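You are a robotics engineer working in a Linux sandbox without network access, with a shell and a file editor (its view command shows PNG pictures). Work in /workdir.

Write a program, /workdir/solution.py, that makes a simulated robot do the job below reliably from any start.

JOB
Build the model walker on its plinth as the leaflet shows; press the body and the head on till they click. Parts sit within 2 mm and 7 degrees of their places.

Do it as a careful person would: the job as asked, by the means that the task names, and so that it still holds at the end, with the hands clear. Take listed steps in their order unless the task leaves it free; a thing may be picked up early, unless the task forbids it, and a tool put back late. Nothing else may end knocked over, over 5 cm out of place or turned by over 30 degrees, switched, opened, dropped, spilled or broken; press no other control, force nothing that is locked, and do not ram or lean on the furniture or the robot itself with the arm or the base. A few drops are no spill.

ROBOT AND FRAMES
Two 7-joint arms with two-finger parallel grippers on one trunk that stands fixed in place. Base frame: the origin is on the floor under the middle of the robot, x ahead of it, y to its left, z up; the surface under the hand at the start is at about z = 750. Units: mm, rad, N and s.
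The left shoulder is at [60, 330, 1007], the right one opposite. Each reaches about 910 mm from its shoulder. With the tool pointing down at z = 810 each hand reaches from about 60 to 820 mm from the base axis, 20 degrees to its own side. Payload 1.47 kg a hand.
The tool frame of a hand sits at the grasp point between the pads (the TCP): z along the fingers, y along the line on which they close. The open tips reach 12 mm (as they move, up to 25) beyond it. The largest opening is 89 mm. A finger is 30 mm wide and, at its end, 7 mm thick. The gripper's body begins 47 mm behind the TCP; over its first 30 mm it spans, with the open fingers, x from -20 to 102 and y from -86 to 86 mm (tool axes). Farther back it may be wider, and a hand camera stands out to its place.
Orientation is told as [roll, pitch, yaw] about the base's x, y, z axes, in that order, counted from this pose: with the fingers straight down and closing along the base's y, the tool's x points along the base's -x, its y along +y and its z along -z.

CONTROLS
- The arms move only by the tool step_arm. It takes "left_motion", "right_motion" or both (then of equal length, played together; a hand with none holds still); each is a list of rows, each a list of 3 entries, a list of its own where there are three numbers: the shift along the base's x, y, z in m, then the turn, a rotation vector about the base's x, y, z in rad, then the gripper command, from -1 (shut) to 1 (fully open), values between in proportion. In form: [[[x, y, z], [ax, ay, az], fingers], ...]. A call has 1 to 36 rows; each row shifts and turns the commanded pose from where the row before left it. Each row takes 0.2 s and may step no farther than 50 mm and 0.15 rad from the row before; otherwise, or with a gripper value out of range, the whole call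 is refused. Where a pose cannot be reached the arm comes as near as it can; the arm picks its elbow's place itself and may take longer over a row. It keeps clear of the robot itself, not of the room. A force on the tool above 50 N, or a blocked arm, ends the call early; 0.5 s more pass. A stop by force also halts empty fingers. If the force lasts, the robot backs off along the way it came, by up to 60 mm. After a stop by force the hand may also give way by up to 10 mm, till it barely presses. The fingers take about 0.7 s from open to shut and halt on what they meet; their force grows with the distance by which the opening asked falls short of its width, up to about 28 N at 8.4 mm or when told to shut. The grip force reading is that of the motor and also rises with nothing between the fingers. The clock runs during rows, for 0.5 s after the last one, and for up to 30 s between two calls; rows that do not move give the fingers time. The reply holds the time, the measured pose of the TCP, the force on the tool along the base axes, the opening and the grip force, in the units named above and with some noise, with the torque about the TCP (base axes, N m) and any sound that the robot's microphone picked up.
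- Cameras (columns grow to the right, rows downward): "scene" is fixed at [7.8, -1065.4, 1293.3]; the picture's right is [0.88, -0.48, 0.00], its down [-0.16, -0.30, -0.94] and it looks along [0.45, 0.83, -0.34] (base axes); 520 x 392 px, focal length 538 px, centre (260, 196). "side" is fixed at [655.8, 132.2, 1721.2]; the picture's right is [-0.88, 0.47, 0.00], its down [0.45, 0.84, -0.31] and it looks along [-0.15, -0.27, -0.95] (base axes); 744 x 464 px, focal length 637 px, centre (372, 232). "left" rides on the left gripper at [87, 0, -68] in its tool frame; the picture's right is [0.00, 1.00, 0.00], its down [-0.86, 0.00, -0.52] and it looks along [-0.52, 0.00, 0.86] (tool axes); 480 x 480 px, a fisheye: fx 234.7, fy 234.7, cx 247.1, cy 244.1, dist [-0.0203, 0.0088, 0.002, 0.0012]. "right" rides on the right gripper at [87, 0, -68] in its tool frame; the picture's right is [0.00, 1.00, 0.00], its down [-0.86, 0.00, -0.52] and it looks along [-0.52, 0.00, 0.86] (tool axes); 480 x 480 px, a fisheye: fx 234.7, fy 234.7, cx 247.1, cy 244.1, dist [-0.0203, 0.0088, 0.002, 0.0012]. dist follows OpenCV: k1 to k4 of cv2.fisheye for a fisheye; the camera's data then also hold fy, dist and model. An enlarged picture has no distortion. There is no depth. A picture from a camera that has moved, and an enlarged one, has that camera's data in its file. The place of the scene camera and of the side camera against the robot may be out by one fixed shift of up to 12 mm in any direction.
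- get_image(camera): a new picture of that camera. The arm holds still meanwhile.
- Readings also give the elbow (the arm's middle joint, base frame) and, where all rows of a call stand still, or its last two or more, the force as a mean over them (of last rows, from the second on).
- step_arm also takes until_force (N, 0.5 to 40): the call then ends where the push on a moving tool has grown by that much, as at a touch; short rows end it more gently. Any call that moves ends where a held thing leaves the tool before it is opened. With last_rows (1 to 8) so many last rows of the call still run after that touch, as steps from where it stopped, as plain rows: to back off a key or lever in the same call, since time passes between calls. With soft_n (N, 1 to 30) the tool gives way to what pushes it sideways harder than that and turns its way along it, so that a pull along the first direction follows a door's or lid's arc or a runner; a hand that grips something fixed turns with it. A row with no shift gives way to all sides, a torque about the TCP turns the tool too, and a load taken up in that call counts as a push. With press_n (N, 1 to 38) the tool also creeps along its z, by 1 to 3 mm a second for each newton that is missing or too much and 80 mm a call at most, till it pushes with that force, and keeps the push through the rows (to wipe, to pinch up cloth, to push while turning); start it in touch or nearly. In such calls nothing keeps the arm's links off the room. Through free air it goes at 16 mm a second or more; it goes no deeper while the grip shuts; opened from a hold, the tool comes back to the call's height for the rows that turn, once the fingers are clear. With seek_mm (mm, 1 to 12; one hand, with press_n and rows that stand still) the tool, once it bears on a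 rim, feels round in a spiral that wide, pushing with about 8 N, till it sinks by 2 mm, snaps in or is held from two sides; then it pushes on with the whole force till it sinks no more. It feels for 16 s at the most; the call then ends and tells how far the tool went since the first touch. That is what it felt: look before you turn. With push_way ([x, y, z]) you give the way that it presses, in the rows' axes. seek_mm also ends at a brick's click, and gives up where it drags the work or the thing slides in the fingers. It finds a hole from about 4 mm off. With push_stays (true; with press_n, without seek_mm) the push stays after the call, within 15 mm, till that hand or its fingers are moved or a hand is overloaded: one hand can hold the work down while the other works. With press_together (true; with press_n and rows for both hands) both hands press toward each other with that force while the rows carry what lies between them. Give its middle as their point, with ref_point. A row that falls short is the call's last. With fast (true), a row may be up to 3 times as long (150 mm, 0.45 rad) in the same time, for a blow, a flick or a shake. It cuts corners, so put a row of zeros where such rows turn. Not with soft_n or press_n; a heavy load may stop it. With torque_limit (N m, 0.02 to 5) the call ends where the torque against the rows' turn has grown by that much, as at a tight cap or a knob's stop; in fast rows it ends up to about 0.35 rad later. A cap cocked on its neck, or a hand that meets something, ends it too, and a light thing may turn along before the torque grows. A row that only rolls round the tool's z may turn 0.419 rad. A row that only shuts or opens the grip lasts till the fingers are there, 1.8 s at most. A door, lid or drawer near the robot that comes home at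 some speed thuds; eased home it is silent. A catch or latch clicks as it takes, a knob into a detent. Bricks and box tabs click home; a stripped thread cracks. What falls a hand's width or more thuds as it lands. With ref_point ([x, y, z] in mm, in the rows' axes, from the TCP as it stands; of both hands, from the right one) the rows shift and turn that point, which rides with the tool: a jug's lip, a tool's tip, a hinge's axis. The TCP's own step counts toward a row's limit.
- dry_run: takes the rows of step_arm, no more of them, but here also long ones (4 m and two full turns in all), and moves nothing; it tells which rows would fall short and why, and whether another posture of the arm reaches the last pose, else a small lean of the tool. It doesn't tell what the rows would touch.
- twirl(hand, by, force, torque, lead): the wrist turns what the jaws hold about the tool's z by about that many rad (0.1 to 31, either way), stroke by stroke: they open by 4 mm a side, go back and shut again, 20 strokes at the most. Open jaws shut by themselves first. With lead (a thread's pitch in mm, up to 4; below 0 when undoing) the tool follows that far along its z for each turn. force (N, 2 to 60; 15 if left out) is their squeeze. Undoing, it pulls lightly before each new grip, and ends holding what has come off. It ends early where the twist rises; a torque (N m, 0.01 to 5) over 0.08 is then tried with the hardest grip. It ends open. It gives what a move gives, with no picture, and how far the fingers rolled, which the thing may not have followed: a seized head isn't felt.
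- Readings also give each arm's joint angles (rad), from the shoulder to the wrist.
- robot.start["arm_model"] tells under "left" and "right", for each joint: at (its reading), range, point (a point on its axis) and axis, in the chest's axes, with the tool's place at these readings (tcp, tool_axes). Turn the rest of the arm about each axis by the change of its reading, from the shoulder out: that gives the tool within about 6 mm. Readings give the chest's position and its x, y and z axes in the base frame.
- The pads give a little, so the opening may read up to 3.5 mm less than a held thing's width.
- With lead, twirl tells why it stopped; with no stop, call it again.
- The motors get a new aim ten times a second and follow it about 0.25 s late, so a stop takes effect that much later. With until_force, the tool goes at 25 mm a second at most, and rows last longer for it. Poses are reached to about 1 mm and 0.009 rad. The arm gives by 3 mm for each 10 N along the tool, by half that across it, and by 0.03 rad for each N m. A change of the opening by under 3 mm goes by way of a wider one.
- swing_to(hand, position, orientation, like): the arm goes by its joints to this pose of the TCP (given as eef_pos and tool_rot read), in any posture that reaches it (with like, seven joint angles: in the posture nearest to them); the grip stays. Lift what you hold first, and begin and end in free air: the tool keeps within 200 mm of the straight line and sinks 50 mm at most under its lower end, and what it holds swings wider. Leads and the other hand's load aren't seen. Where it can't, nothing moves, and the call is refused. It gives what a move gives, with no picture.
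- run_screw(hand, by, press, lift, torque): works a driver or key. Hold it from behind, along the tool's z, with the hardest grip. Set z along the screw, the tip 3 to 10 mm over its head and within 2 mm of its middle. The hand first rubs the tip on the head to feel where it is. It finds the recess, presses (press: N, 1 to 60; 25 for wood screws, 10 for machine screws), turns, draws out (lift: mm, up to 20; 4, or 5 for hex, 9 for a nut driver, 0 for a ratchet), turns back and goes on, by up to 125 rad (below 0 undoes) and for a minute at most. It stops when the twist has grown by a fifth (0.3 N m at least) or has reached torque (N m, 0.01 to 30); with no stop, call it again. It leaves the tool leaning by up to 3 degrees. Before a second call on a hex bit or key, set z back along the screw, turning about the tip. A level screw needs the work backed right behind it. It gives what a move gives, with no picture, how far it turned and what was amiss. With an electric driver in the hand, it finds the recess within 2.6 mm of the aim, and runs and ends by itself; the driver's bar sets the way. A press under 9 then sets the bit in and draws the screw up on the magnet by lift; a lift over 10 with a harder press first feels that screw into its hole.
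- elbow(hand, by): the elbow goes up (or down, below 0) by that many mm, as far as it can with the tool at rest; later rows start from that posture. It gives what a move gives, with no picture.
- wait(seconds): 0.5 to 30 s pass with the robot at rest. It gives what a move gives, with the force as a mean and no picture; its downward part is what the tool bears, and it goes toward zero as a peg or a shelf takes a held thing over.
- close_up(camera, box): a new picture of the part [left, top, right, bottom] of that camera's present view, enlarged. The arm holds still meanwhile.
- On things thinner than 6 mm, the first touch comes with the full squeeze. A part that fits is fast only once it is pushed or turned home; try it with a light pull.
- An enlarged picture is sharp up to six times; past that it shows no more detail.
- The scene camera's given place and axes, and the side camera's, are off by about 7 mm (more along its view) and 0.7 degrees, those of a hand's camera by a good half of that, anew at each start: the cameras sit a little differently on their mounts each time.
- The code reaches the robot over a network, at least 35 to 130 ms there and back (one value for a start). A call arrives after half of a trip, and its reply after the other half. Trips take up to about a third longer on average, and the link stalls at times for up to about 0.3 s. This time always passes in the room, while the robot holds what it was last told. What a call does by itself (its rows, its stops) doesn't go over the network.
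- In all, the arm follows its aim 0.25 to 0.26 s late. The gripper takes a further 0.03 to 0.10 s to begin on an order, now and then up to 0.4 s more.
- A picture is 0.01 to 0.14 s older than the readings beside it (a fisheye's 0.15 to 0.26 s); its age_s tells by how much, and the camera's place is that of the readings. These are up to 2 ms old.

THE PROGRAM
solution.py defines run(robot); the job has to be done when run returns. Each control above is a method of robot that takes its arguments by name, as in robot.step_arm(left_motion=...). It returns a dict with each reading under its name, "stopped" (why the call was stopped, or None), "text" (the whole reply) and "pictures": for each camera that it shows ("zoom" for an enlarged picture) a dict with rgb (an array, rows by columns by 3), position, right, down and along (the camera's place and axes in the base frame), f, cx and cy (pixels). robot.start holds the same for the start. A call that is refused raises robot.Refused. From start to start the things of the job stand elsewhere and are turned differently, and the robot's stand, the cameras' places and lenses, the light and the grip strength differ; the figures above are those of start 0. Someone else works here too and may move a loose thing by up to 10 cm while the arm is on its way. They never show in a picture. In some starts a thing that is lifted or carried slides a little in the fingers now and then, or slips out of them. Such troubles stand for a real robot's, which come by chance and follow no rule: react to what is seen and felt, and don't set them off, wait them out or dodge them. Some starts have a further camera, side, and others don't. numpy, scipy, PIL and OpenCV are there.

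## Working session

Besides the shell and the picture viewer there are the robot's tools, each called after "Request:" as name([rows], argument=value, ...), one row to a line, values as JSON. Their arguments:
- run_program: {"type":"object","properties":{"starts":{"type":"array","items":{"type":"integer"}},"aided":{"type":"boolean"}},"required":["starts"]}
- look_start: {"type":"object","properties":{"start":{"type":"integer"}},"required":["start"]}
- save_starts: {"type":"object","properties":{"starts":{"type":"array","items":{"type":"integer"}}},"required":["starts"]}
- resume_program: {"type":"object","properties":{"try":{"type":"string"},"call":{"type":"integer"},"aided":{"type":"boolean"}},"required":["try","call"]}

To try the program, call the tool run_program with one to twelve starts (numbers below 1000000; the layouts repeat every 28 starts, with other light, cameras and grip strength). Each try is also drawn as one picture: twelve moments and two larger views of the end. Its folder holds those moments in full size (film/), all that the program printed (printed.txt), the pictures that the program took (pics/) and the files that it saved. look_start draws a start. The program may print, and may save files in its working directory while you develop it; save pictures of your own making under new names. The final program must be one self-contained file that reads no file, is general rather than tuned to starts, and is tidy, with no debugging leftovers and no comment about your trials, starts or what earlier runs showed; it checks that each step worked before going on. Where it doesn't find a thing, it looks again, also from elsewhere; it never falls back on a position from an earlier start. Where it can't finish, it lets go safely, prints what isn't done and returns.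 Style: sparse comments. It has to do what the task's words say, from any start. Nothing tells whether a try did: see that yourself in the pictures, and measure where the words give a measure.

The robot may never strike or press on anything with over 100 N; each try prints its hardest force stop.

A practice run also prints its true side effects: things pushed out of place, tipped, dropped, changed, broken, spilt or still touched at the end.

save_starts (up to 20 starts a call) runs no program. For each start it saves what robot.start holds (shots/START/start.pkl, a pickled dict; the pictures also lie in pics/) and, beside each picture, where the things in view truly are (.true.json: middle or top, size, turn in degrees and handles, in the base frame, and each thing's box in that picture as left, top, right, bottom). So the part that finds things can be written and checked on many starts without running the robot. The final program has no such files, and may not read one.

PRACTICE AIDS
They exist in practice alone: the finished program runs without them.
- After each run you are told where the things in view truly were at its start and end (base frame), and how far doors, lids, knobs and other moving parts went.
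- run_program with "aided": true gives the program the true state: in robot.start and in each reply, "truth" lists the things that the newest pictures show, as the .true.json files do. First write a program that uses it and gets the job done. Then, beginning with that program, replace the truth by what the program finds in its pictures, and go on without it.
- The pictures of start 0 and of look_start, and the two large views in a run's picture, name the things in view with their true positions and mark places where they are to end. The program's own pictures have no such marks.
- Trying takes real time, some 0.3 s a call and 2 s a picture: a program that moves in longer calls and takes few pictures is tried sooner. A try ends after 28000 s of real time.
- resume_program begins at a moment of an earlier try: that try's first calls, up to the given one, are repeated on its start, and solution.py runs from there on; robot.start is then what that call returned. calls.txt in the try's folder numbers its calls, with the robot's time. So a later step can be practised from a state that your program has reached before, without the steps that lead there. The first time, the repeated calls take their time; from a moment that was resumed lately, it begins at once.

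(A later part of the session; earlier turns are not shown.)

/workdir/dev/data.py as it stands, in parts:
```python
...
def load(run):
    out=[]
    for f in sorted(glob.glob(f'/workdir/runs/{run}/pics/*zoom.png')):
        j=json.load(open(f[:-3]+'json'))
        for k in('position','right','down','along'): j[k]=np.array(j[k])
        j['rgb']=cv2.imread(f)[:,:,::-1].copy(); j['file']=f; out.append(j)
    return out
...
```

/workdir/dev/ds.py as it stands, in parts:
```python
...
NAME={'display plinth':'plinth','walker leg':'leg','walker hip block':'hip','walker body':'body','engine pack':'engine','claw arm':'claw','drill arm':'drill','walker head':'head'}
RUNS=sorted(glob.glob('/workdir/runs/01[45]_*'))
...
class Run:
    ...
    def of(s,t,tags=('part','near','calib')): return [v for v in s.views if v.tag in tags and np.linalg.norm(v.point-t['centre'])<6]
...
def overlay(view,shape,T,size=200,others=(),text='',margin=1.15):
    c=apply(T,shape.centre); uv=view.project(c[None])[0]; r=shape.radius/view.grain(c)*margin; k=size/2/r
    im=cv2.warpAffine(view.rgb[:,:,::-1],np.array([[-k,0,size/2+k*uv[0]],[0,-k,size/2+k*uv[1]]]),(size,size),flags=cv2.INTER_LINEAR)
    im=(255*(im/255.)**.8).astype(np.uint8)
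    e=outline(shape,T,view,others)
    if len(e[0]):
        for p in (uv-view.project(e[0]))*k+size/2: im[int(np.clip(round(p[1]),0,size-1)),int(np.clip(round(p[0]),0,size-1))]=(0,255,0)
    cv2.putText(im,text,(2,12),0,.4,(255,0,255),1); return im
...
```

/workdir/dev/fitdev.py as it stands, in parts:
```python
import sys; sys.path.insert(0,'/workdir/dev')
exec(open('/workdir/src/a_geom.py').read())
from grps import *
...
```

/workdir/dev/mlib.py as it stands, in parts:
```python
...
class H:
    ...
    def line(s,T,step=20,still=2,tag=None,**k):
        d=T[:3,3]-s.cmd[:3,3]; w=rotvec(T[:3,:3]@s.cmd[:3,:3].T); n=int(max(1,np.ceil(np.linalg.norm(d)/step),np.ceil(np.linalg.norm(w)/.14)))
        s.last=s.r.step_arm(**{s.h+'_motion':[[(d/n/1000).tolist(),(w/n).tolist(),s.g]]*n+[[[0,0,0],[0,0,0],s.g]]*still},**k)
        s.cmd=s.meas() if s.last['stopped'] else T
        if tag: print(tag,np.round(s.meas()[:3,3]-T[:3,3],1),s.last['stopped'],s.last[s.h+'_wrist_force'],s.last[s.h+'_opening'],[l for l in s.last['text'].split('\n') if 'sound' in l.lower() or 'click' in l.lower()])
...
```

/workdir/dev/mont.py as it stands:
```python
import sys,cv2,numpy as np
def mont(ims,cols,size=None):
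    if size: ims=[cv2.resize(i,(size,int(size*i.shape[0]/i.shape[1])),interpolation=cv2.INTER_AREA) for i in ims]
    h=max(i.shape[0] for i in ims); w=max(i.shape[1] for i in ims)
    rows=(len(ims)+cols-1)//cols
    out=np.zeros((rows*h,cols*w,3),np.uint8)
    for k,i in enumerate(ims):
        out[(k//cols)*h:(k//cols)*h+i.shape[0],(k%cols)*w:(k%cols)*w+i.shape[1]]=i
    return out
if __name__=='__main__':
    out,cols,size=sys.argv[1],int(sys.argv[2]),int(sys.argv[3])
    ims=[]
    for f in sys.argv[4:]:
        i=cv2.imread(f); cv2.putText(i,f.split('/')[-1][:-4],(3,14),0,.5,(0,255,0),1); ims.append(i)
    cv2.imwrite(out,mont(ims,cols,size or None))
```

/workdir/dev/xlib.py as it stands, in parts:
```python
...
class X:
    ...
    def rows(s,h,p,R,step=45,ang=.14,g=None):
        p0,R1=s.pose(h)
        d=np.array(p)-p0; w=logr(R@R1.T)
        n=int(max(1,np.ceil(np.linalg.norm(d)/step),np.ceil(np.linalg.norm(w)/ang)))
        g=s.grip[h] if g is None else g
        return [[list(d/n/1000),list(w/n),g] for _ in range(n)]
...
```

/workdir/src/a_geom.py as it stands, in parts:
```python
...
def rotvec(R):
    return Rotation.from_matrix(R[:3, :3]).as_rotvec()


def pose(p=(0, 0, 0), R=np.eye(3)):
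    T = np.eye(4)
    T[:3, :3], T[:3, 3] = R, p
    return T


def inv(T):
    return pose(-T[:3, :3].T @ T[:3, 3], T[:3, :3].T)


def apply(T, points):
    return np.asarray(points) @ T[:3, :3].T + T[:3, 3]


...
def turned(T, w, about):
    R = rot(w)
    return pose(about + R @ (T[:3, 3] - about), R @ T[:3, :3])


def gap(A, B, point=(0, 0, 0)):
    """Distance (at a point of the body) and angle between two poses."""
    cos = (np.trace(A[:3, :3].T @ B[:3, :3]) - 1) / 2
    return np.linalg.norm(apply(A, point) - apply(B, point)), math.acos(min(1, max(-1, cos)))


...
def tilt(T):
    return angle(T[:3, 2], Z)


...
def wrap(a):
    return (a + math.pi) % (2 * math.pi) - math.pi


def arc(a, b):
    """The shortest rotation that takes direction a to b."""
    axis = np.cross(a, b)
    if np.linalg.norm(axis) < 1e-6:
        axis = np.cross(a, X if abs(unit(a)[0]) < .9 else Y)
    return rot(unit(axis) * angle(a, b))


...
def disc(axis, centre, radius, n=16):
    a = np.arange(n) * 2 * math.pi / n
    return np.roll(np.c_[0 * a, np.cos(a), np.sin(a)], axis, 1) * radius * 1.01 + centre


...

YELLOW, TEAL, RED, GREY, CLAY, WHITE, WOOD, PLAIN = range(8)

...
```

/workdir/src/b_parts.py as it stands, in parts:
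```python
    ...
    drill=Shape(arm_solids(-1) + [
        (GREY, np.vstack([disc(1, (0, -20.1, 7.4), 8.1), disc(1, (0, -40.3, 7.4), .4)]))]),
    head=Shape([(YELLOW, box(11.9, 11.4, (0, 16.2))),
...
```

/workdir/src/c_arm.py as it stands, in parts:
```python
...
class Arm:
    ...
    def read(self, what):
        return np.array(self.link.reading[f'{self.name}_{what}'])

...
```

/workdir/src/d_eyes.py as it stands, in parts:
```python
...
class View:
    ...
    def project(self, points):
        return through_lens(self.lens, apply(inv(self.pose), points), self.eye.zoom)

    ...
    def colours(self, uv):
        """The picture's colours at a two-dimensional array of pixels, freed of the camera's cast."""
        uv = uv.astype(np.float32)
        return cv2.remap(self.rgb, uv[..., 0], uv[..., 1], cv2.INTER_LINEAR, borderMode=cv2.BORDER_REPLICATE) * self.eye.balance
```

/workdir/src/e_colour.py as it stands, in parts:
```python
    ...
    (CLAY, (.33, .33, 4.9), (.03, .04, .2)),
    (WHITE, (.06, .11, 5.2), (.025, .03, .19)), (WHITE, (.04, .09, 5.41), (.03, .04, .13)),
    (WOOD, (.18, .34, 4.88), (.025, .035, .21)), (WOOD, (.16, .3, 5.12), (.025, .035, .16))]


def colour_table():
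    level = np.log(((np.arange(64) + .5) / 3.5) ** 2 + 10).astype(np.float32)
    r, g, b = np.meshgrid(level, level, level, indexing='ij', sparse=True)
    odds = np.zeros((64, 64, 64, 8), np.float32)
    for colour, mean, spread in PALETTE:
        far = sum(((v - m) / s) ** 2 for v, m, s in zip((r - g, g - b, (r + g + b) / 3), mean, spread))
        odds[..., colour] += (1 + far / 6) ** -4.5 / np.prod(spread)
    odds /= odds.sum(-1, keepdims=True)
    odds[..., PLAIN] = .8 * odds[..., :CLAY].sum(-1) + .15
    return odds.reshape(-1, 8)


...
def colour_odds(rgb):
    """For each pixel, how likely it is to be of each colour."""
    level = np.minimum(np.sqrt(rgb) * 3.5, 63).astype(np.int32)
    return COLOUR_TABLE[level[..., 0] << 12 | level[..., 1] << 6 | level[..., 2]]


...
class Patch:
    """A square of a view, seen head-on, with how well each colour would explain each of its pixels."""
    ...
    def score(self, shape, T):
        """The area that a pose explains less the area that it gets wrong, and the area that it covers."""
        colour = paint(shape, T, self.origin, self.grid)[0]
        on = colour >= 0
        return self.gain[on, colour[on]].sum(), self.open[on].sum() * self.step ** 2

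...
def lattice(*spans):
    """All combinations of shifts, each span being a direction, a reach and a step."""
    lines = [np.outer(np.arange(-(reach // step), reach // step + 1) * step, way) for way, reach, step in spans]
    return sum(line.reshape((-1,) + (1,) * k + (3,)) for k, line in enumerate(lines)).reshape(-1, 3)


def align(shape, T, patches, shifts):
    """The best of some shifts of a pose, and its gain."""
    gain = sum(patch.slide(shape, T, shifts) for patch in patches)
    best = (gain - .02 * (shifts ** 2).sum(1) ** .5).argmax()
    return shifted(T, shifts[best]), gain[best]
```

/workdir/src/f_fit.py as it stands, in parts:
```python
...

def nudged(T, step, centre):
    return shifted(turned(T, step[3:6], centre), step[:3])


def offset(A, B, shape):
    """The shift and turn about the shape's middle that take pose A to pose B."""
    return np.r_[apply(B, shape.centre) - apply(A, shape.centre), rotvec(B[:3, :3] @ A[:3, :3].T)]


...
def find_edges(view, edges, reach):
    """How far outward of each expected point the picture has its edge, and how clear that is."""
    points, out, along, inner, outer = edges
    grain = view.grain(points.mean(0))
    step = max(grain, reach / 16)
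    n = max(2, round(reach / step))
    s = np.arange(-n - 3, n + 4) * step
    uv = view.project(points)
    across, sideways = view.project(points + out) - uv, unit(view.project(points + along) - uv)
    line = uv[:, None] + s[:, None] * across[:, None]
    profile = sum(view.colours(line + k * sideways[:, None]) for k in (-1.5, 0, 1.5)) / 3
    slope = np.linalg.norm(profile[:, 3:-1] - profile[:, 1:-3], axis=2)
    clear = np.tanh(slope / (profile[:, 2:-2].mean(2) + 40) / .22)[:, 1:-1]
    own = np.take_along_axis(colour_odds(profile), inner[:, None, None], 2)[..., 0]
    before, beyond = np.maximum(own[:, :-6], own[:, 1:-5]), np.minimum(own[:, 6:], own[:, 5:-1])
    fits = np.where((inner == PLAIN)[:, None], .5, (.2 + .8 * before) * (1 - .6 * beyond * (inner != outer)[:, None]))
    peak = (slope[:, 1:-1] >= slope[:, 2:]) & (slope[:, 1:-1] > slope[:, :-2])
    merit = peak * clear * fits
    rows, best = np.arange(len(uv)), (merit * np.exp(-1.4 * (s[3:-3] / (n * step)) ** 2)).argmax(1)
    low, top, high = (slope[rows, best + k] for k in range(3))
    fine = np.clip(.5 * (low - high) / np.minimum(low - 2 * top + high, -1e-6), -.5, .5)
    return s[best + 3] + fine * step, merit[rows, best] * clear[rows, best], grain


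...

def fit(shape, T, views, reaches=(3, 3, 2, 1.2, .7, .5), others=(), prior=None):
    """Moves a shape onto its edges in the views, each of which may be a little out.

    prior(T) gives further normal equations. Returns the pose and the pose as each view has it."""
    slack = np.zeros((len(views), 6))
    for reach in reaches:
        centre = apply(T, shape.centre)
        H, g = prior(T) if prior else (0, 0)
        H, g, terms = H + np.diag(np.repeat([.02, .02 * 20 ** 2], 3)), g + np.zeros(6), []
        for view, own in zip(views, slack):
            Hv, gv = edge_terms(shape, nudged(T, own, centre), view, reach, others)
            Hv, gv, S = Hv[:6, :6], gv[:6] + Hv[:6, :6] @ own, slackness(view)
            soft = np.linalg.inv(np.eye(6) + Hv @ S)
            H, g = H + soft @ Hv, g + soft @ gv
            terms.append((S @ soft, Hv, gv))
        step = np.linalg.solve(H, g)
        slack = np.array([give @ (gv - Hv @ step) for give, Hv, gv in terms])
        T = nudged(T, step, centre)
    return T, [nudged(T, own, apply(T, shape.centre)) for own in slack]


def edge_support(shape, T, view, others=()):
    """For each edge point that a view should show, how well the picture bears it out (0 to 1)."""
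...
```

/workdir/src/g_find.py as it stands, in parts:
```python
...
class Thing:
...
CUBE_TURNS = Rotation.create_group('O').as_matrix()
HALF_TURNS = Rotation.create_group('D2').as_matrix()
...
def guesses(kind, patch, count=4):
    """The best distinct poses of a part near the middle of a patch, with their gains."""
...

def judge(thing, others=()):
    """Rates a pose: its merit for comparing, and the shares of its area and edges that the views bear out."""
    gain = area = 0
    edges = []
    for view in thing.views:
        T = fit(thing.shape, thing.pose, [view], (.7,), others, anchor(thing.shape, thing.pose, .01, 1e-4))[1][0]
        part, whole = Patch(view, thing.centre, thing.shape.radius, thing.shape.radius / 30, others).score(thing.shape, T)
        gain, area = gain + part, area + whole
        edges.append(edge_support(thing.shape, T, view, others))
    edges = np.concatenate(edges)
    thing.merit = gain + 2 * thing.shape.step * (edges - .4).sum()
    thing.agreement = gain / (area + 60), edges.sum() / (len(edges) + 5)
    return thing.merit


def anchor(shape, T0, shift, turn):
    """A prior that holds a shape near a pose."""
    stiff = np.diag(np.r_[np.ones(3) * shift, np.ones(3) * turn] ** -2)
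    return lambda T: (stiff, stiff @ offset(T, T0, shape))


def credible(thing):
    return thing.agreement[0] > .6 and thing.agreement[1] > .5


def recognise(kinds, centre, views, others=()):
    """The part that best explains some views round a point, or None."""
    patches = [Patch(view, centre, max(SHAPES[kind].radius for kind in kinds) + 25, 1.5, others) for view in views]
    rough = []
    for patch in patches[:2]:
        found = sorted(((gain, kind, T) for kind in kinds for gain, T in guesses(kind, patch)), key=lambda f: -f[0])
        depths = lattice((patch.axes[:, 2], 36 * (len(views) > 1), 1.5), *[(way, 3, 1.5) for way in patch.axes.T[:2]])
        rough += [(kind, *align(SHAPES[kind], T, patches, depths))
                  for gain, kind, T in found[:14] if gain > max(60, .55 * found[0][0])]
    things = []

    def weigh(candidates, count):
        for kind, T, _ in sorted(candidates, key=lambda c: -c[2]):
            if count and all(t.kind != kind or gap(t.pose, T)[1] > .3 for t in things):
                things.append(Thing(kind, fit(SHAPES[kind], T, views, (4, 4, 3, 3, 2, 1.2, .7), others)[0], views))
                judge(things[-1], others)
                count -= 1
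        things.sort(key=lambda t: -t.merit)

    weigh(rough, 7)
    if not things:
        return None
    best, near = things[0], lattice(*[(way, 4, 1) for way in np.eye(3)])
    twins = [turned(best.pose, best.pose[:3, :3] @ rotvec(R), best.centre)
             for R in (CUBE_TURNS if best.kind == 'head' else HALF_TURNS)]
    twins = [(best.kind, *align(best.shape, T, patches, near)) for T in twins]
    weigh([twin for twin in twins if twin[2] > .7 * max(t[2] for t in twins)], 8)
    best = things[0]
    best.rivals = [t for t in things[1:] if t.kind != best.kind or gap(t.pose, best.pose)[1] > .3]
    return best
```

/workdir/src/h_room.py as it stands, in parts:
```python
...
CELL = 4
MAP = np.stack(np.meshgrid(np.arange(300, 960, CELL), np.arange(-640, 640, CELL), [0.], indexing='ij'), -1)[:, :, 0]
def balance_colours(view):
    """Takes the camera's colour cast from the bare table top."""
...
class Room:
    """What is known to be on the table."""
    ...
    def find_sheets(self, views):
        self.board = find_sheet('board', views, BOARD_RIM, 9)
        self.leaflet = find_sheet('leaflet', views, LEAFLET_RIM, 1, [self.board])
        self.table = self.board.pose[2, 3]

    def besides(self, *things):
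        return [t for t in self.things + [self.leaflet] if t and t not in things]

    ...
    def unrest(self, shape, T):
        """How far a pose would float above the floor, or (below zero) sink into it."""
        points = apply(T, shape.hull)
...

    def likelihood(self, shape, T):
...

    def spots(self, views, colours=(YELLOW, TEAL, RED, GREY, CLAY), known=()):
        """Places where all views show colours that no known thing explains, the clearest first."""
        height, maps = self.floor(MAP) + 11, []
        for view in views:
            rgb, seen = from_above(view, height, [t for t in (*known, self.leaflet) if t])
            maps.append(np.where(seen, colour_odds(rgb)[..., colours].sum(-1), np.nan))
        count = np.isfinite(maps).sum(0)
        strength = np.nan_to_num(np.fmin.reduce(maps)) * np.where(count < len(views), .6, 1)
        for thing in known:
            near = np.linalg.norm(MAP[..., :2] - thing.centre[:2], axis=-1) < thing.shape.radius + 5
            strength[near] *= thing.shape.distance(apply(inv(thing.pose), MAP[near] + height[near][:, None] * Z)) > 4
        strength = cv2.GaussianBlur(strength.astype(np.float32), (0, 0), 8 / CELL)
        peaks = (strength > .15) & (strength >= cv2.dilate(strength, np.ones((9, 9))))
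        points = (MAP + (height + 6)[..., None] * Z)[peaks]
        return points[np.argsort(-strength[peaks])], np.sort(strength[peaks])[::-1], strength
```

View /tmp/v.png

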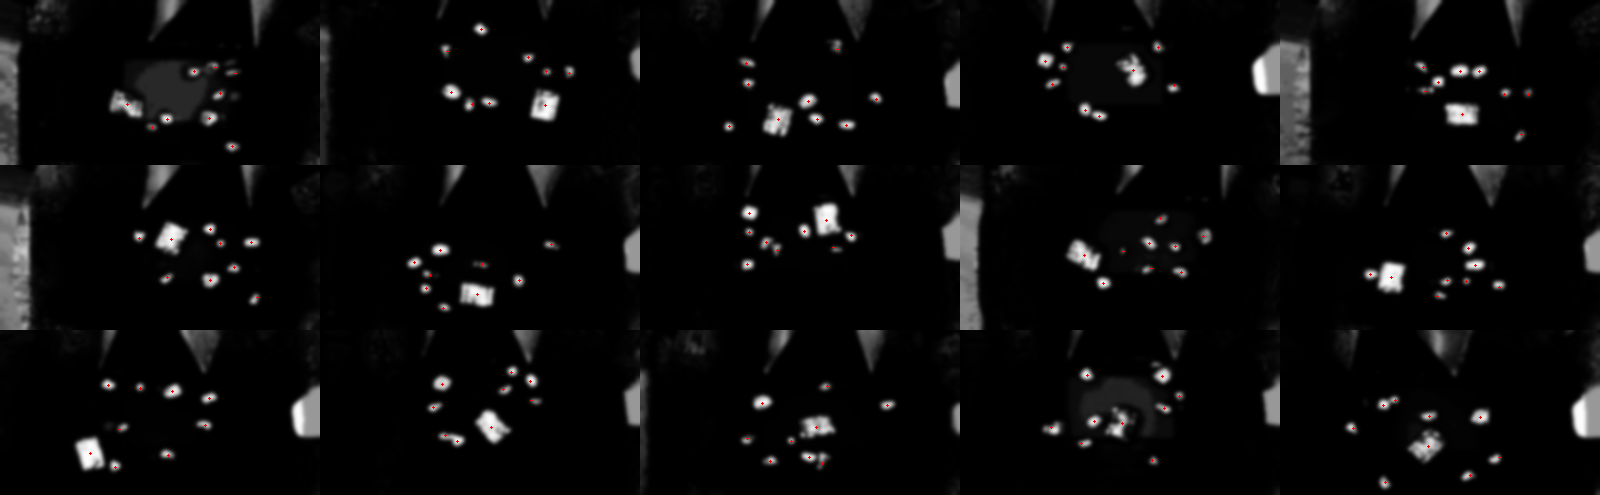

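```bash
cd /workdir && python - <<'EOF'
s=open('src/e_colour.py').read()
s=s.replace("""(WHITE, (.04, .09, 5.41), (.03, .04, .13)),
""","""(WHITE, (.04, .09, 5.41), (.03, .04, .13)),
    (WHITE, (0, 0, 5.4), (.09, .1, .12)),
""")
open('src/e_colour.py','w').write(s)
s=open('src/g_find.py').read()
i=s.index('def judge(')
s=s[:i]+'''def anchor(shape, T0, shift, turn):
    """A prior that holds a shape near a pose."""
    stiff = np.diag(np.r_[np.ones(3) * shift, np.ones(3) * turn] ** -2)
    return lambda T: (stiff, stiff @ offset(T, T0, shape))


def judge(thing, others=()):
    """Rates a pose: its merit for comparing, and the shares of its area and edges that the views bear out."""
    shape, gain, area, edges = thing.shape, 0, 0, []
    for view in thing.views:
        T = fit(shape, thing.pose, [view], (1.5, .7), others, anchor(shape, thing.pose, .5, .002))[1][0]
        part, whole = Patch(view, thing.centre, shape.radius, shape.radius / 30, others).score(shape, T)
        gain, area = gain + part, area + whole
        edges.append(edge_support(shape, T, view, others))
    edges = np.concatenate(edges)
    thing.merit = gain + 3 * shape.step * (edges - .4).sum()
    thing.agreement = gain / (area + 60), edges.sum() / (len(edges) + 5)
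    return thing


def credible(thing):
    return thing.agreement[0] > .6 and thing.agreement[1] > .5


def alike(a, b):
    return a.kind == b.kind and gap(a.pose, b.pose)[1] < .3


def best_of(things, likelihood):
    """The likeliest of some readings of one thing, with the others as its rivals."""
    for thing in things:
        thing.merit -= abs(thing.merit) * (1 - likelihood(thing.shape, thing.pose))
    best, *rest = sorted(things, key=lambda t: -t.merit)
    best.rivals = [t for t in rest if t.merit > .7 * best.merit and not alike(t, best)]
    return best


def recognise(kinds, centre, views, others, likelihood):
    """The part that best explains some views round a point, or None."""
    patches = [Patch(view, centre, max(SHAPES[kind].radius for kind in kinds) + 25, 1.5, others) for view in views]
    rough, things = [], []
    for patch in patches[:2]:
        found = sorted(((gain, kind, T) for kind in kinds for gain, T in guesses(kind, patch)), key=lambda f: -f[0])
        depths = lattice((patch.axes[:, 2], 36 * (len(views) > 1), 1.5), *[(way, 3, 1.5) for way in patch.axes.T[:2]])
        rough += [(kind, *align(SHAPES[kind], T, patches, depths))
                  for gain, kind, T in found[:14] if gain > max(60, .55 * found[0][0])]

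    def weigh(candidates, count):
        for kind, T, _ in sorted(candidates, key=lambda c: -c[2] * likelihood(SHAPES[c[0]], c[1]) ** .5):
            thing = Thing(kind, T, views)
            if count and not any(alike(thing, other) for other in things):
                thing.pose = fit(thing.shape, T, views, (4, 4, 3, 3, 2, 1.2, .7), others)[0]
                things.append(judge(thing, others))
                count -= 1

    weigh(rough, 7)
    if not things:
        return None
    best, near = max(things, key=lambda t: t.merit), lattice(*[(way, 10, 1) for way in np.eye(3)])
    twins = [turned(best.pose, best.pose[:3, :3] @ rotvec(R), best.centre)
             for R in (CUBE_TURNS if best.kind == 'head' else HALF_TURNS)]
    twins = [(best.kind, *align(best.shape, T, patches, near)) for T in twins]
    weigh([twin for twin in twins if twin[2] > .7 * max(t[2] for t in twins)], 10)
    return best_of(things, likelihood)
'''
open('src/g_find.py','w').write(s)
s=open('src/h_room.py').read()
i=s.index("        strength = cv2.GaussianBlur(strength")
s=s[:i]+'''        if self.leaflet:
            across, behind, _ = apply(inv(self.leaflet.pose), MAP).transpose(2, 0, 1)
            strength[(behind > 35) & (np.abs(across) < 210 + behind / 2)] = 0
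        strength = np.subtract(*(k * cv2.GaussianBlur(strength.astype(np.float32), (0, 0), blur / CELL)
                                 for k, blur in ((1, size), (.9, 5 * size))))
        peaks = (strength > .1) & (strength >= cv2.dilate(strength, np.ones((9, 9))))
        points = (MAP + (height + 6)[..., None] * Z)[peaks]
        remote = np.linalg.norm((points[:, :2] - (580, 0)) / (420, 560), axis=1)
        return points[np.argsort(-strength[peaks] * np.exp(-2 * remote ** 6))]
'''
s=s.replace("colours=(YELLOW, TEAL, RED, GREY, CLAY), known=()):","known=(), colours=(YELLOW, TEAL, RED, GREY), size=8):")
open('src/h_room.py','w').write(s)
EOF
cat > dev/t_rec.py <<'EOF'
exec(open('/workdir/dev/ds.py').read())
CAL=pickle.load(open('/workdir/dev/cal.pkl','rb'))
KINDS=[k for k in SHAPES if k not in('plinth','board','leaflet')]
sel=[int(a) for a in sys.argv[1:]]; OUT={}
for d in RUNS:
    if sel and int(d.split('start')[1]) not in sel: continue
    r=Run(d); V=r.views[:2]
    for h,e in r.eyes.items(): e.error,e.zoom,e.doubt=CAL[d][h]
    for v in V: balance_colours(v)
    room=Room(); room.find_sheets(V); P=room.spots(V); ims=[]; line=[]; t0=time.time()
    c=room.spots(V,(),(CLAY,),24)[0]; t=[t for t in r.parts if 'plinth' in t['name']][0]; line.append('pl%d'%np.linalg.norm(c[:2]-t['centre'][:2]))
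    for t in r.parts:
        k=NAME[t['name']]
        if k=='plinth': continue
        W=r.of(t,('part',)); W.sort(key=lambda v:np.linalg.norm(v.origin-t['centre']))
        c=P[np.linalg.norm(P[:,:2]-t['centre'][:2],axis=1).argmin()]
        p=recognise(KINDS,c,W,room.besides(),room.likelihood)
        if p is None: line.append(k+' NONE'); continue
        dy=np.degrees(wrap(np.arctan2(p.pose[1,0],p.pose[0,0])-np.radians(t['yaw'])))
        ok=p.kind==k and np.linalg.norm(p.centre-t['centre'])<7 and abs(np.degrees(tilt(p.pose))-t['tilt'])<5 and (abs(dy)<6 or t['tilt']>60)
        line.append('%s%s %d/%d/%s'%('' if ok else '!!',k[:2],p.agreement[0]*100,p.agreement[1]*100,'%d'%(p.merit-p.rivals[0].merit) if p.rivals else '-'))
        OUT[r.start,tuple(t['centre'])]=(p.kind,p.pose,ok)
        for v in W: ims.append(overlay(v,p.shape,p.pose,190,text=p.kind+('' if ok else ' !!')))
    print(r.start,'%ds'%(time.time()-t0),' '.join(line),flush=True)
    while len(ims)%8: ims.append(np.zeros_like(ims[0]))
    cv2.imwrite(f'/tmp/rec{r.start}.png',np.vstack([np.hstack(ims[i:i+8]) for i in range(0,len(ims),8)]))
EOF
python dev/t_rec.py 28 32 33 34 35 36 37 38 > /tmp/a.txt 2>&1 & python dev/t_rec.py 39 40 41 42 43 44 45 > /tmp/b.txt 2>&1; wait; cat /tmp/a.txt /tmp/b.txt
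```

```text
28 13s pl10 le 63/70/- le 86/73/- hi 77/77/854 en 78/85/- cl 83/68/- dr 76/73/- bo 80/73/- he 78/64/274
32 12s pl12 le 89/73/- le 86/68/- hi 87/71/743 en 81/77/- cl 87/65/- dr 79/68/- bo 85/70/- he 83/65/181
33 12s pl16 le 86/71/- le 87/72/- hi 81/72/- en 81/76/- cl 85/63/1021 dr 68/63/- bo 85/75/- he 79/63/141
34 12s pl9 le 84/73/- le 86/73/- hi 68/70/571 en 78/86/- cl 85/69/- dr 69/69/- bo 87/72/- !!he 60/58/37
35 11s pl9 le 85/67/- le 85/75/- hi 83/79/650 en 78/87/- cl 83/71/- dr 74/66/- bo 81/75/- he 77/77/-
36 11s pl3 le 82/73/- le 75/73/- hi 86/78/962 en 81/72/- cl 75/71/- !!dr 47/44/- bo 86/75/- he 94/67/271
37 14s pl10 le 55/53/- le 86/69/- hi 88/70/1050 en 76/88/- cl 86/62/987 dr 72/65/594 bo 80/56/- !!he 70/22/21
38 14s pl3 le 82/74/- le 87/74/- hi 86/70/857 en 77/80/- cl 87/65/- dr 73/65/- bo 84/64/- he 77/69/231
39 13s pl2 le 84/70/- le 86/77/- hi 85/80/808 en 76/83/- cl 85/72/- !!dr 54/52/59 bo 79/49/- he 88/76/401
40 12s pl5 le 82/71/- le 83/64/- hi 87/63/892 en 78/69/- cl 74/66/- dr 59/65/- bo 85/75/- !!he 51/58/121
41 12s pl10 le 83/70/- le 81/69/- hi 84/65/627 en 77/75/- cl 82/65/1001 dr 71/63/- bo 82/59/- he 81/61/299
42 12s pl7 le 83/71/- le 86/72/- hi 90/72/882 !!en 52/32/- cl 89/71/- dr 73/72/747 bo 87/75/- he 91/65/406
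43 11s pl5 le 82/74/- le 72/66/- hi 85/79/- en 80/80/- cl 77/74/- dr 79/67/- bo 87/59/- he 78/72/-
44 11s pl13 le 84/73/- le 87/73/- hi 90/72/921 en 83/84/- cl 82/72/- dr 75/72/- bo 87/71/- he 82/74/399
45 14s pl3 le 85/76/- le 85/77/- hi 87/73/607 en 77/89/- cl 78/73/- dr 66/72/- bo 82/71/- he 84/71/-
```

```bash
cd /workdir && python - <<'EOF'
import cv2,numpy as np
def cut(s,i): 
    im=cv2.imread(f'/tmp/rec{s}.png'); r,c=divmod(i,4); return im[r*190:(r+1)*190,c*380:(c+1)*380]
L=[cut(34,7),cut(36,5),cut(37,7),cut(37,0),cut(39,5),cut(40,7),cut(42,3),cut(40,5)]
cv2.imwrite('/tmp/v.png',np.vstack([np.hstack(L[:4]),np.hstack(L[4:])]))
EOF
```

```text
(no output)
```

View /tmp/v.png

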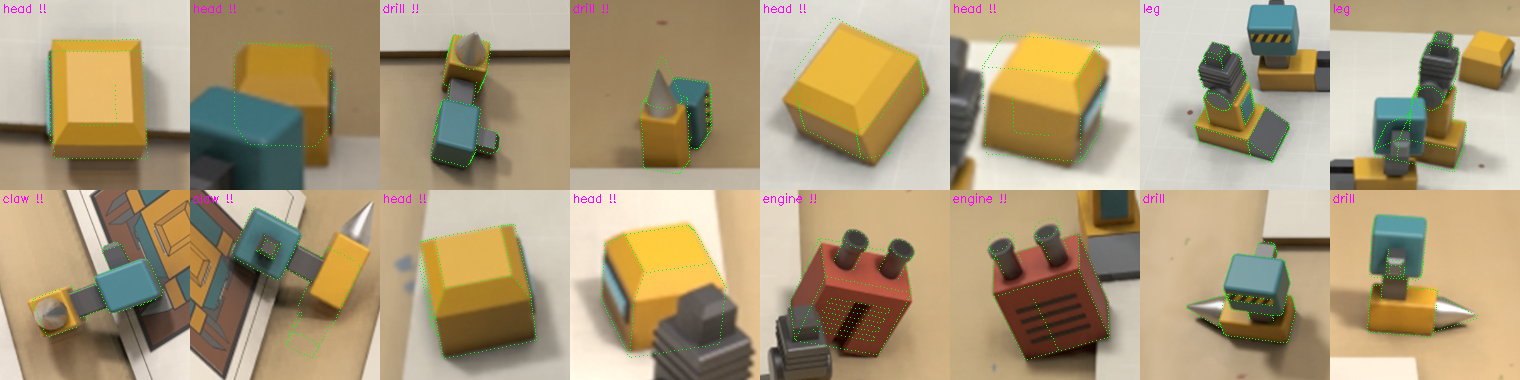

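```bash
cd /workdir && python - <<'EOF'
s=open('src/g_find.py').read()
i=s.index('def recognise(')
s=s[:i]+'''def levelled(shape, T):
    """The nearest pose in which one of the part's axes is upright."""
    up = T[:3, np.abs(T[2, :3]).argmax()]
    return turned(T, rotvec(arc(up * np.sign(up[2]), Z)), apply(T, shape.centre))


def twins(thing):
    """Other poses, and the other arm, that look much like a thing."""
    for kind in ('claw', 'drill') if thing.kind in ('claw', 'drill') else (thing.kind,):
        for R in CUBE_TURNS if kind == 'head' else HALF_TURNS:
            R = thing.pose[:3, :3] @ R
            yield kind, pose(thing.centre - R @ SHAPES[kind].centre, R)


def recognise(kinds, centre, views, others, likelihood):
    """The part that best explains some views round a point, or None."""
    patches = [Patch(view, centre, max(SHAPES[kind].radius for kind in kinds) + 30, 1.5, others) for view in views]
    rough, things = [], []
    for patch in patches[:2]:
        found = sorted(((gain, kind, T) for kind in kinds for gain, T in guesses(kind, patch)), key=lambda f: -f[0])
        depths = lattice((patch.axes[:, 2], 36 * (len(views) > 1), 1.5), *[(way, 3, 1.5) for way in patch.axes.T[:2]])
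        rough += [(kind, *align(SHAPES[kind], start, patches, depths))
                  for gain, kind, T in found[:14] if gain > max(60, .55 * found[0][0])
                  for start in (T, levelled(SHAPES[kind], T))]

    def weigh(candidates, count):
        tried = []
        for kind, T, gain in sorted(candidates, key=lambda c: -c[2] * likelihood(SHAPES[c[0]], c[1]) ** .5):
            if len(tried) < count and not any(alike(Thing(kind, T), other, .2) for other in tried):
                tried.append(Thing(kind, T))
                things.append(judge(Thing(kind, fit(SHAPES[kind], T, views, ROUGH, others)[0], views), others))

    weigh(rough, 8)
    near = lattice(*[(way, 12 * (len(views) > 1 or k < 2), 1) for k, way in enumerate(patches[0].axes.T)])
    for _ in range(2 * bool(things)):
        best = max(things, key=lambda t: t.merit)
        close = [(kind, *align(SHAPES[kind], T, patches, near)) for kind, T in twins(best) if kind in kinds]
        weigh([twin for twin in close if twin[2] > .7 * max(t[2] for t in close)], 10)
        if max(t.merit for t in things) < best.merit + 100:
            break
    return best_of(things, likelihood) if things else None
'''
s=s.replace('''def alike(a, b):
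    return a.kind == b.kind and gap(a.pose, b.pose)[1] < .3''','''def alike(a, b, within=.3):
    return a.kind == b.kind and gap(a.pose, b.pose)[1] < within''')
open('src/g_find.py','w').write(s)
s=open('src/f_fit.py').read()
s=s.replace("def nudged(","ROUGH, FINE = (4, 4, 3, 3, 2, 1.2, .7), (2, 2, 1.2, .7, .5)      # how far edges are sought, round by round\n\n\ndef nudged(",1)
s=s.replace("reaches=(3, 3, 2, 1.2, .7, .5)","reaches")
open('src/f_fit.py','w').write(s)
s=open('dev/t_rec.py').read()
s=s.replace("""    for t in r.parts:
        k=NAME[t['name']]
        if k=='plinth': continue
        W=r.of(t,('part',)); W.sort(key=lambda v:np.linalg.norm(v.origin-t['centre']))
        c=P[np.linalg.norm(P[:,:2]-t['centre'][:2],axis=1).argmin()]
        p=recognise(KINDS,c,W,room.besides(),room.likelihood)
""","""    R={}
    for rnd in range(2):
      for i,t in enumerate(r.parts):
        W=r.of(t,('part',)); W.sort(key=lambda v:np.linalg.norm(v.origin-t['centre']))
        if 'plinth' in t['name']:
            if not rnd: room.things.append(recognise(['plinth'],c,W,room.besides(),room.likelihood))
            continue
        if rnd and R[i] and credible(R[i]): judge(R[i],room.besides(R[i])); continue
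        R[i]=recognise(KINDS,P[np.linalg.norm(P[:,:2]-t['centre'][:2],axis=1).argmin()],W,room.besides(),room.likelihood)
        if R[i] and credible(R[i]): room.things.append(R[i])
    for i,t in enumerate(r.parts):
        k=NAME[t['name']]
        if k=='plinth': continue
        p=R[i]; W=p.views
""")
open('dev/t_rec.py','w').write(s)
EOF
python dev/t_rec.py 28 32 33 34 35 36 37 38 > /tmp/a.txt 2>&1 & python dev/t_rec.py 39 40 41 42 43 44 45 > /tmp/b.txt 2>&1; wait; cat /tmp/a.txt /tmp/b.txt
```

```text
28 23s pl10 le 84/75/- le 86/73/- hi 77/77/852 en 78/85/- cl 83/68/- dr 76/73/- bo 80/74/- he 82/68/273
32 24s pl12 le 89/73/- le 86/68/- hi 87/71/745 en 81/77/- cl 87/65/- dr 79/69/- bo 85/70/- he 83/65/184
33 25s pl16 le 86/71/- le 87/72/- hi 86/74/- en 81/76/- cl 85/63/1020 dr 68/63/- bo 85/75/- he 79/63/143
34 22s pl9 le 84/75/- le 86/73/- hi 84/78/930 en 78/86/- cl 85/69/- dr 68/69/- bo 87/72/- he 83/73/60
35 24s pl9 le 85/67/- le 85/75/- hi 83/79/656 en 78/87/- cl 83/71/- dr 74/66/- bo 81/75/- he 77/77/-
36 26s pl3 le 82/73/- le 75/73/- hi 86/78/963 en 81/72/- cl 75/71/- dr 49/59/- bo 86/75/- he 94/67/272
37 23s pl10 le 79/64/- le 85/69/- hi 88/70/1051 en 75/88/- cl 86/62/951 dr 72/65/590 bo 80/56/- he 80/63/254
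38 18s pl3 le 82/74/- le 87/73/- hi 86/70/849 en 77/80/- cl 87/65/- dr 74/66/- bo 85/66/- he 77/70/236
39 25s pl2 le 84/70/- le 87/77/- hi 85/80/808 en 76/83/- cl 85/72/- !!dr 54/52/34 bo 79/50/- he 88/76/403
40 24s pl5 le 83/71/- le 83/64/- hi 87/63/893 en 78/70/- cl 75/66/- dr 60/64/- bo 85/75/- he 73/65/136
41 24s pl10 le 83/70/- le 81/70/- hi 84/65/651 en 77/75/- cl 83/65/1028 dr 73/63/- bo 82/59/- he 81/61/300
42 23s pl7 le 85/73/- le 87/72/- hi 90/72/885 en 74/88/- cl 89/71/- dr 73/72/719 bo 87/75/- he 91/65/407
43 24s pl5 le 82/74/- le 83/68/- hi 85/79/630 en 80/80/- cl 77/74/- dr 80/67/- bo 87/59/- he 78/72/-
44 23s pl13 le 84/73/- le 87/73/- hi 89/72/919 en 83/84/- cl 82/72/- dr 75/72/- bo 87/71/- he 82/74/402
45 20s pl3 le 85/76/- le 85/77/- hi 87/73/606 en 78/89/- cl 78/73/- dr 65/71/- bo 82/72/- he 85/81/305
```

```bash
cd /workdir && cat > /tmp/t.py <<'EOF'
exec(open('/workdir/dev/ds.py').read())
CAL=pickle.load(open('/workdir/dev/cal.pkl','rb')); rows=[]
COL=np.array([(0,200,255),(160,140,0),(0,0,220),(70,70,70),(120,150,230),(255,255,255),(130,180,210),(255,0,255)])
for d in RUNS:
    r=Run(d)
    if r.start not in (36,39,40): continue
    for h,e in r.eyes.items(): e.error,e.zoom,e.doubt=CAL[d][h]
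    for v in r.views[:2]: balance_colours(v)
    room=Room(); room.find_sheets(r.views[:2])
    t=[t for t in r.parts if 'drill' in t['name']][0]; W=r.of(t); W.sort(key=lambda v:np.linalg.norm(v.origin-t['centre']))
    p=recognise(['drill'],np.array(t['centre']),W,room.besides(),room.likelihood); print(r.start,p.agreement,p.centre-t['centre'],np.degrees(tilt(p.pose)),t['tilt'],room.unrest(p.shape,p.pose)); row=[]
    for v in W[:3]:
        pa=Patch(v,p.centre,p.shape.radius*1.15,.4); c=COL[colour_odds(v.colours(v.project(pa.grid)))[...,:7].argmax(-1)].astype(np.uint8)
        row+=[overlay(v,p.shape,p.pose,250),cv2.resize(c,(250,250))]
    rows.append(np.hstack(row))
cv2.imwrite('/tmp/v.png',np.vstack(rows))
EOF
python /tmp/t.py
```

```text
39 (np.float64(0.6332030815289338), np.float64(0.6249712699684967)) [-0.8380763   0.41374442  1.33682752] 53.66176725596442 54 2.985222179201628
36 (np.float64(0.5627246262162091), np.float64(0.5542558087010103)) [0.84031435 0.3724708  2.0767087 ] 88.74192243346553 88 0
40 (np.float64(0.6684103165301776), np.float64(0.6901383241100247)) [-1.1897434  -0.20101244 -0.71589635] 0.15735750539271942 0 -0.6490607217186835
```

View /tmp/v.png

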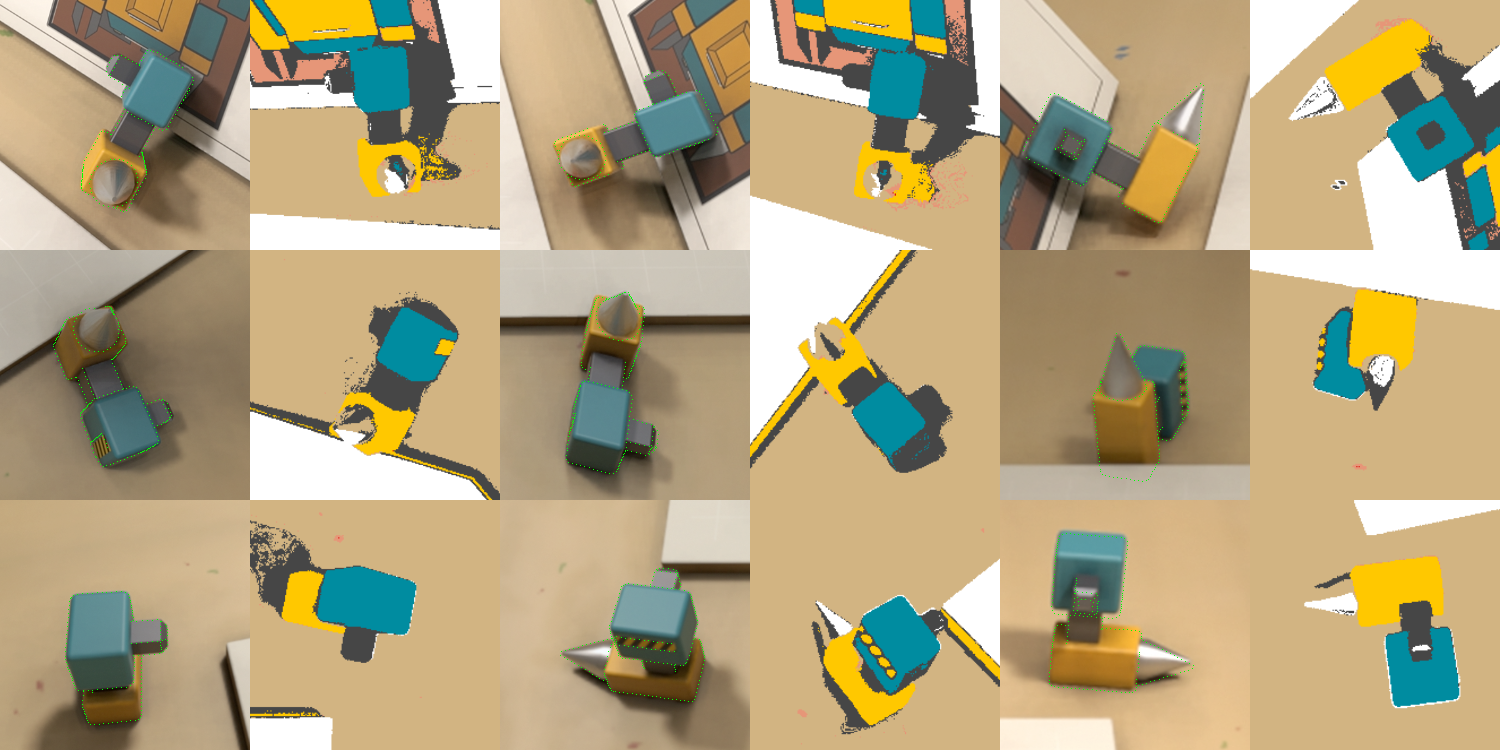

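```bash
cd /workdir && python - <<'EOF'
import re
s=open('src/a_geom.py').read()
s=s.replace("YELLOW, TEAL, RED, GREY, CLAY, WHITE, WOOD, PLAIN = range(8)","YELLOW, TEAL, RED, GREY, CLAY, WHITE, WOOD, PLAIN, STEEL = range(9)")
open('src/a_geom.py','w').write(s)
s=open('src/b_parts.py').read()
s=s.replace("(GREY, np.vstack([disc(1, (0, -20.1","(STEEL, np.vstack([disc(1, (0, -20.1")
open('src/b_parts.py','w').write(s)
s=open('src/e_colour.py').read()
s=s.replace("(64, 64, 64, 8)","(64, 64, 64, 9)").replace("    return odds.reshape(-1, 8)","    odds[..., STEEL] = odds[..., :PLAIN] @ (.1, .4, .1, .95, .5, .7, .5)\n    return odds.reshape(-1, 9)")
open('src/e_colour.py','w').write(s)
s=open('src/f_fit.py').read()
s=s.replace("np.where((inner == PLAIN)[:, None], .5,","np.where((inner >= PLAIN)[:, None], .5,")
open('src/f_fit.py','w').write(s)
EOF
python dev/t_rec.py 28 36 33 > /tmp/a.txt 2>&1 & python dev/t_rec.py 39 40 45 > /tmp/b.txt 2>&1; wait; cat /tmp/a.txt /tmp/b.txt; cat dev/m2.py | head -80
```

```text
28 19s pl10 le 84/75/- le 86/73/- hi 77/77/852 en 78/85/- cl 83/68/- dr 81/75/- bo 80/74/- he 82/68/273
33 22s pl16 le 86/71/- le 87/72/- hi 86/74/- en 81/76/- cl 85/63/1007 dr 75/66/- bo 85/75/- he 79/63/143
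36 18s pl3 le 82/73/- le 75/73/- hi 86/78/963 en 81/72/- cl 75/71/- dr 60/60/- bo 86/75/- he 94/67/272
39 25s pl2 le 84/70/- le 87/77/- hi 85/80/808 en 76/83/- cl 85/72/- !!dr 61/46/41 bo 79/50/- he 88/76/403
40 19s pl5 le 83/71/- le 83/64/- hi 87/63/893 en 78/70/- cl 75/66/779 dr 70/66/- bo 85/75/- he 73/65/136
45 18s pl3 le 85/76/- le 85/77/- hi 87/73/606 en 78/89/- cl 78/73/- dr 74/75/- bo 82/72/- he 85/81/305
def rel(robot,pl,names,pic=True):
    r=robot.get_image(camera='scene'); o=[]
    for t in r['truth'] if isinstance(r['truth'],list) else r['truth']['things']:
        if NAME.get(t['name']) in names: o.append('%s %s y%d t%d'%(NAME[t['name']],np.round(apply(inv(pl),t['centre']),1),t['yaw'],t['tilt']))
    return ' | '.join(o)
def run(robot):
    P=tposes(17); pl=shifted(P['plinth'][0],[.7,0,0])
    A={h:H(robot,h) for h in('left','right')}
    body=np.array([0,1,97.35])
    print('nominal drill',body+(34,-1,-9.1)+SHAPES['drill'].centre,'body',body+SHAPES['body'].centre)
    print(rel(robot,pl,['plinth','body','hip','engine']))
    a=A['right']; b=A['left']; h='right'; w=24
    T=P['drill'][0]; G=pose(np.array((8,0,32))+Z*ext(w),rot(Z*np.pi)@DOWN)
    W=T@G; hi=lambda T:pose([T[0,3],T[1,3],1000],T[:3,:3])
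    a.swing(hi(W)); a.grip(w+16); a.line(shifted(W,Z*30),40); a.line(W,10); a.grip(0); a.line(hi(W),40,0)
    E=pl@pose(body+(34,-1,-9.1))@G; d=-pl[:3,0]
    a.swing(hi(shifted(E,-d*14))); a.line(shifted(E,-d*14+Z*15),40); a.line(shifted(E,-d*14),10,tag=' pre')
    for s in (-14,-11,-9,-7,-5,-3,-1,1,3,6):
        a.line(shifted(E,d*s),2,4); r=a.last
        print(s,np.round(pl[:3,:3].T@(a.meas()[:3,3]-E[:3,3]),1),np.round(pl[:3,:3].T@r[h+'_wrist_force'],1),r.get('heard'),rel(robot,pl,['plinth','body','drill']))
    print([k for k in r])
    a.line(shifted(E,d*0),2,4)
    print(rel(robot,pl,['plinth','body','drill']))
    a.grip(34); print('open',a.last.get('heard'),rel(robot,pl,['plinth','body','drill']))
    a.line(hi(a.cmd),30,0); print('up',rel(robot,pl,['plinth','body','drill']))
    a.swing(pose([300,-480,1050],rot(Z*-1.)@DOWN))
    c=apply(pl,body+(0,0,20))
    CAM_P=np.array([87.3,0,-68.]); AL=np.array([-.5163,0,.8564])
    for yaw in (np.radians(45),):
        R=rot(Z*yaw)@rot(-Y*.9)@DOWN; a.swing(pose(c-240*R@AL-R@CAM_P,R))
        robot.close_up(camera='right',box=[247-70,244-70,247+70,244+70])
```

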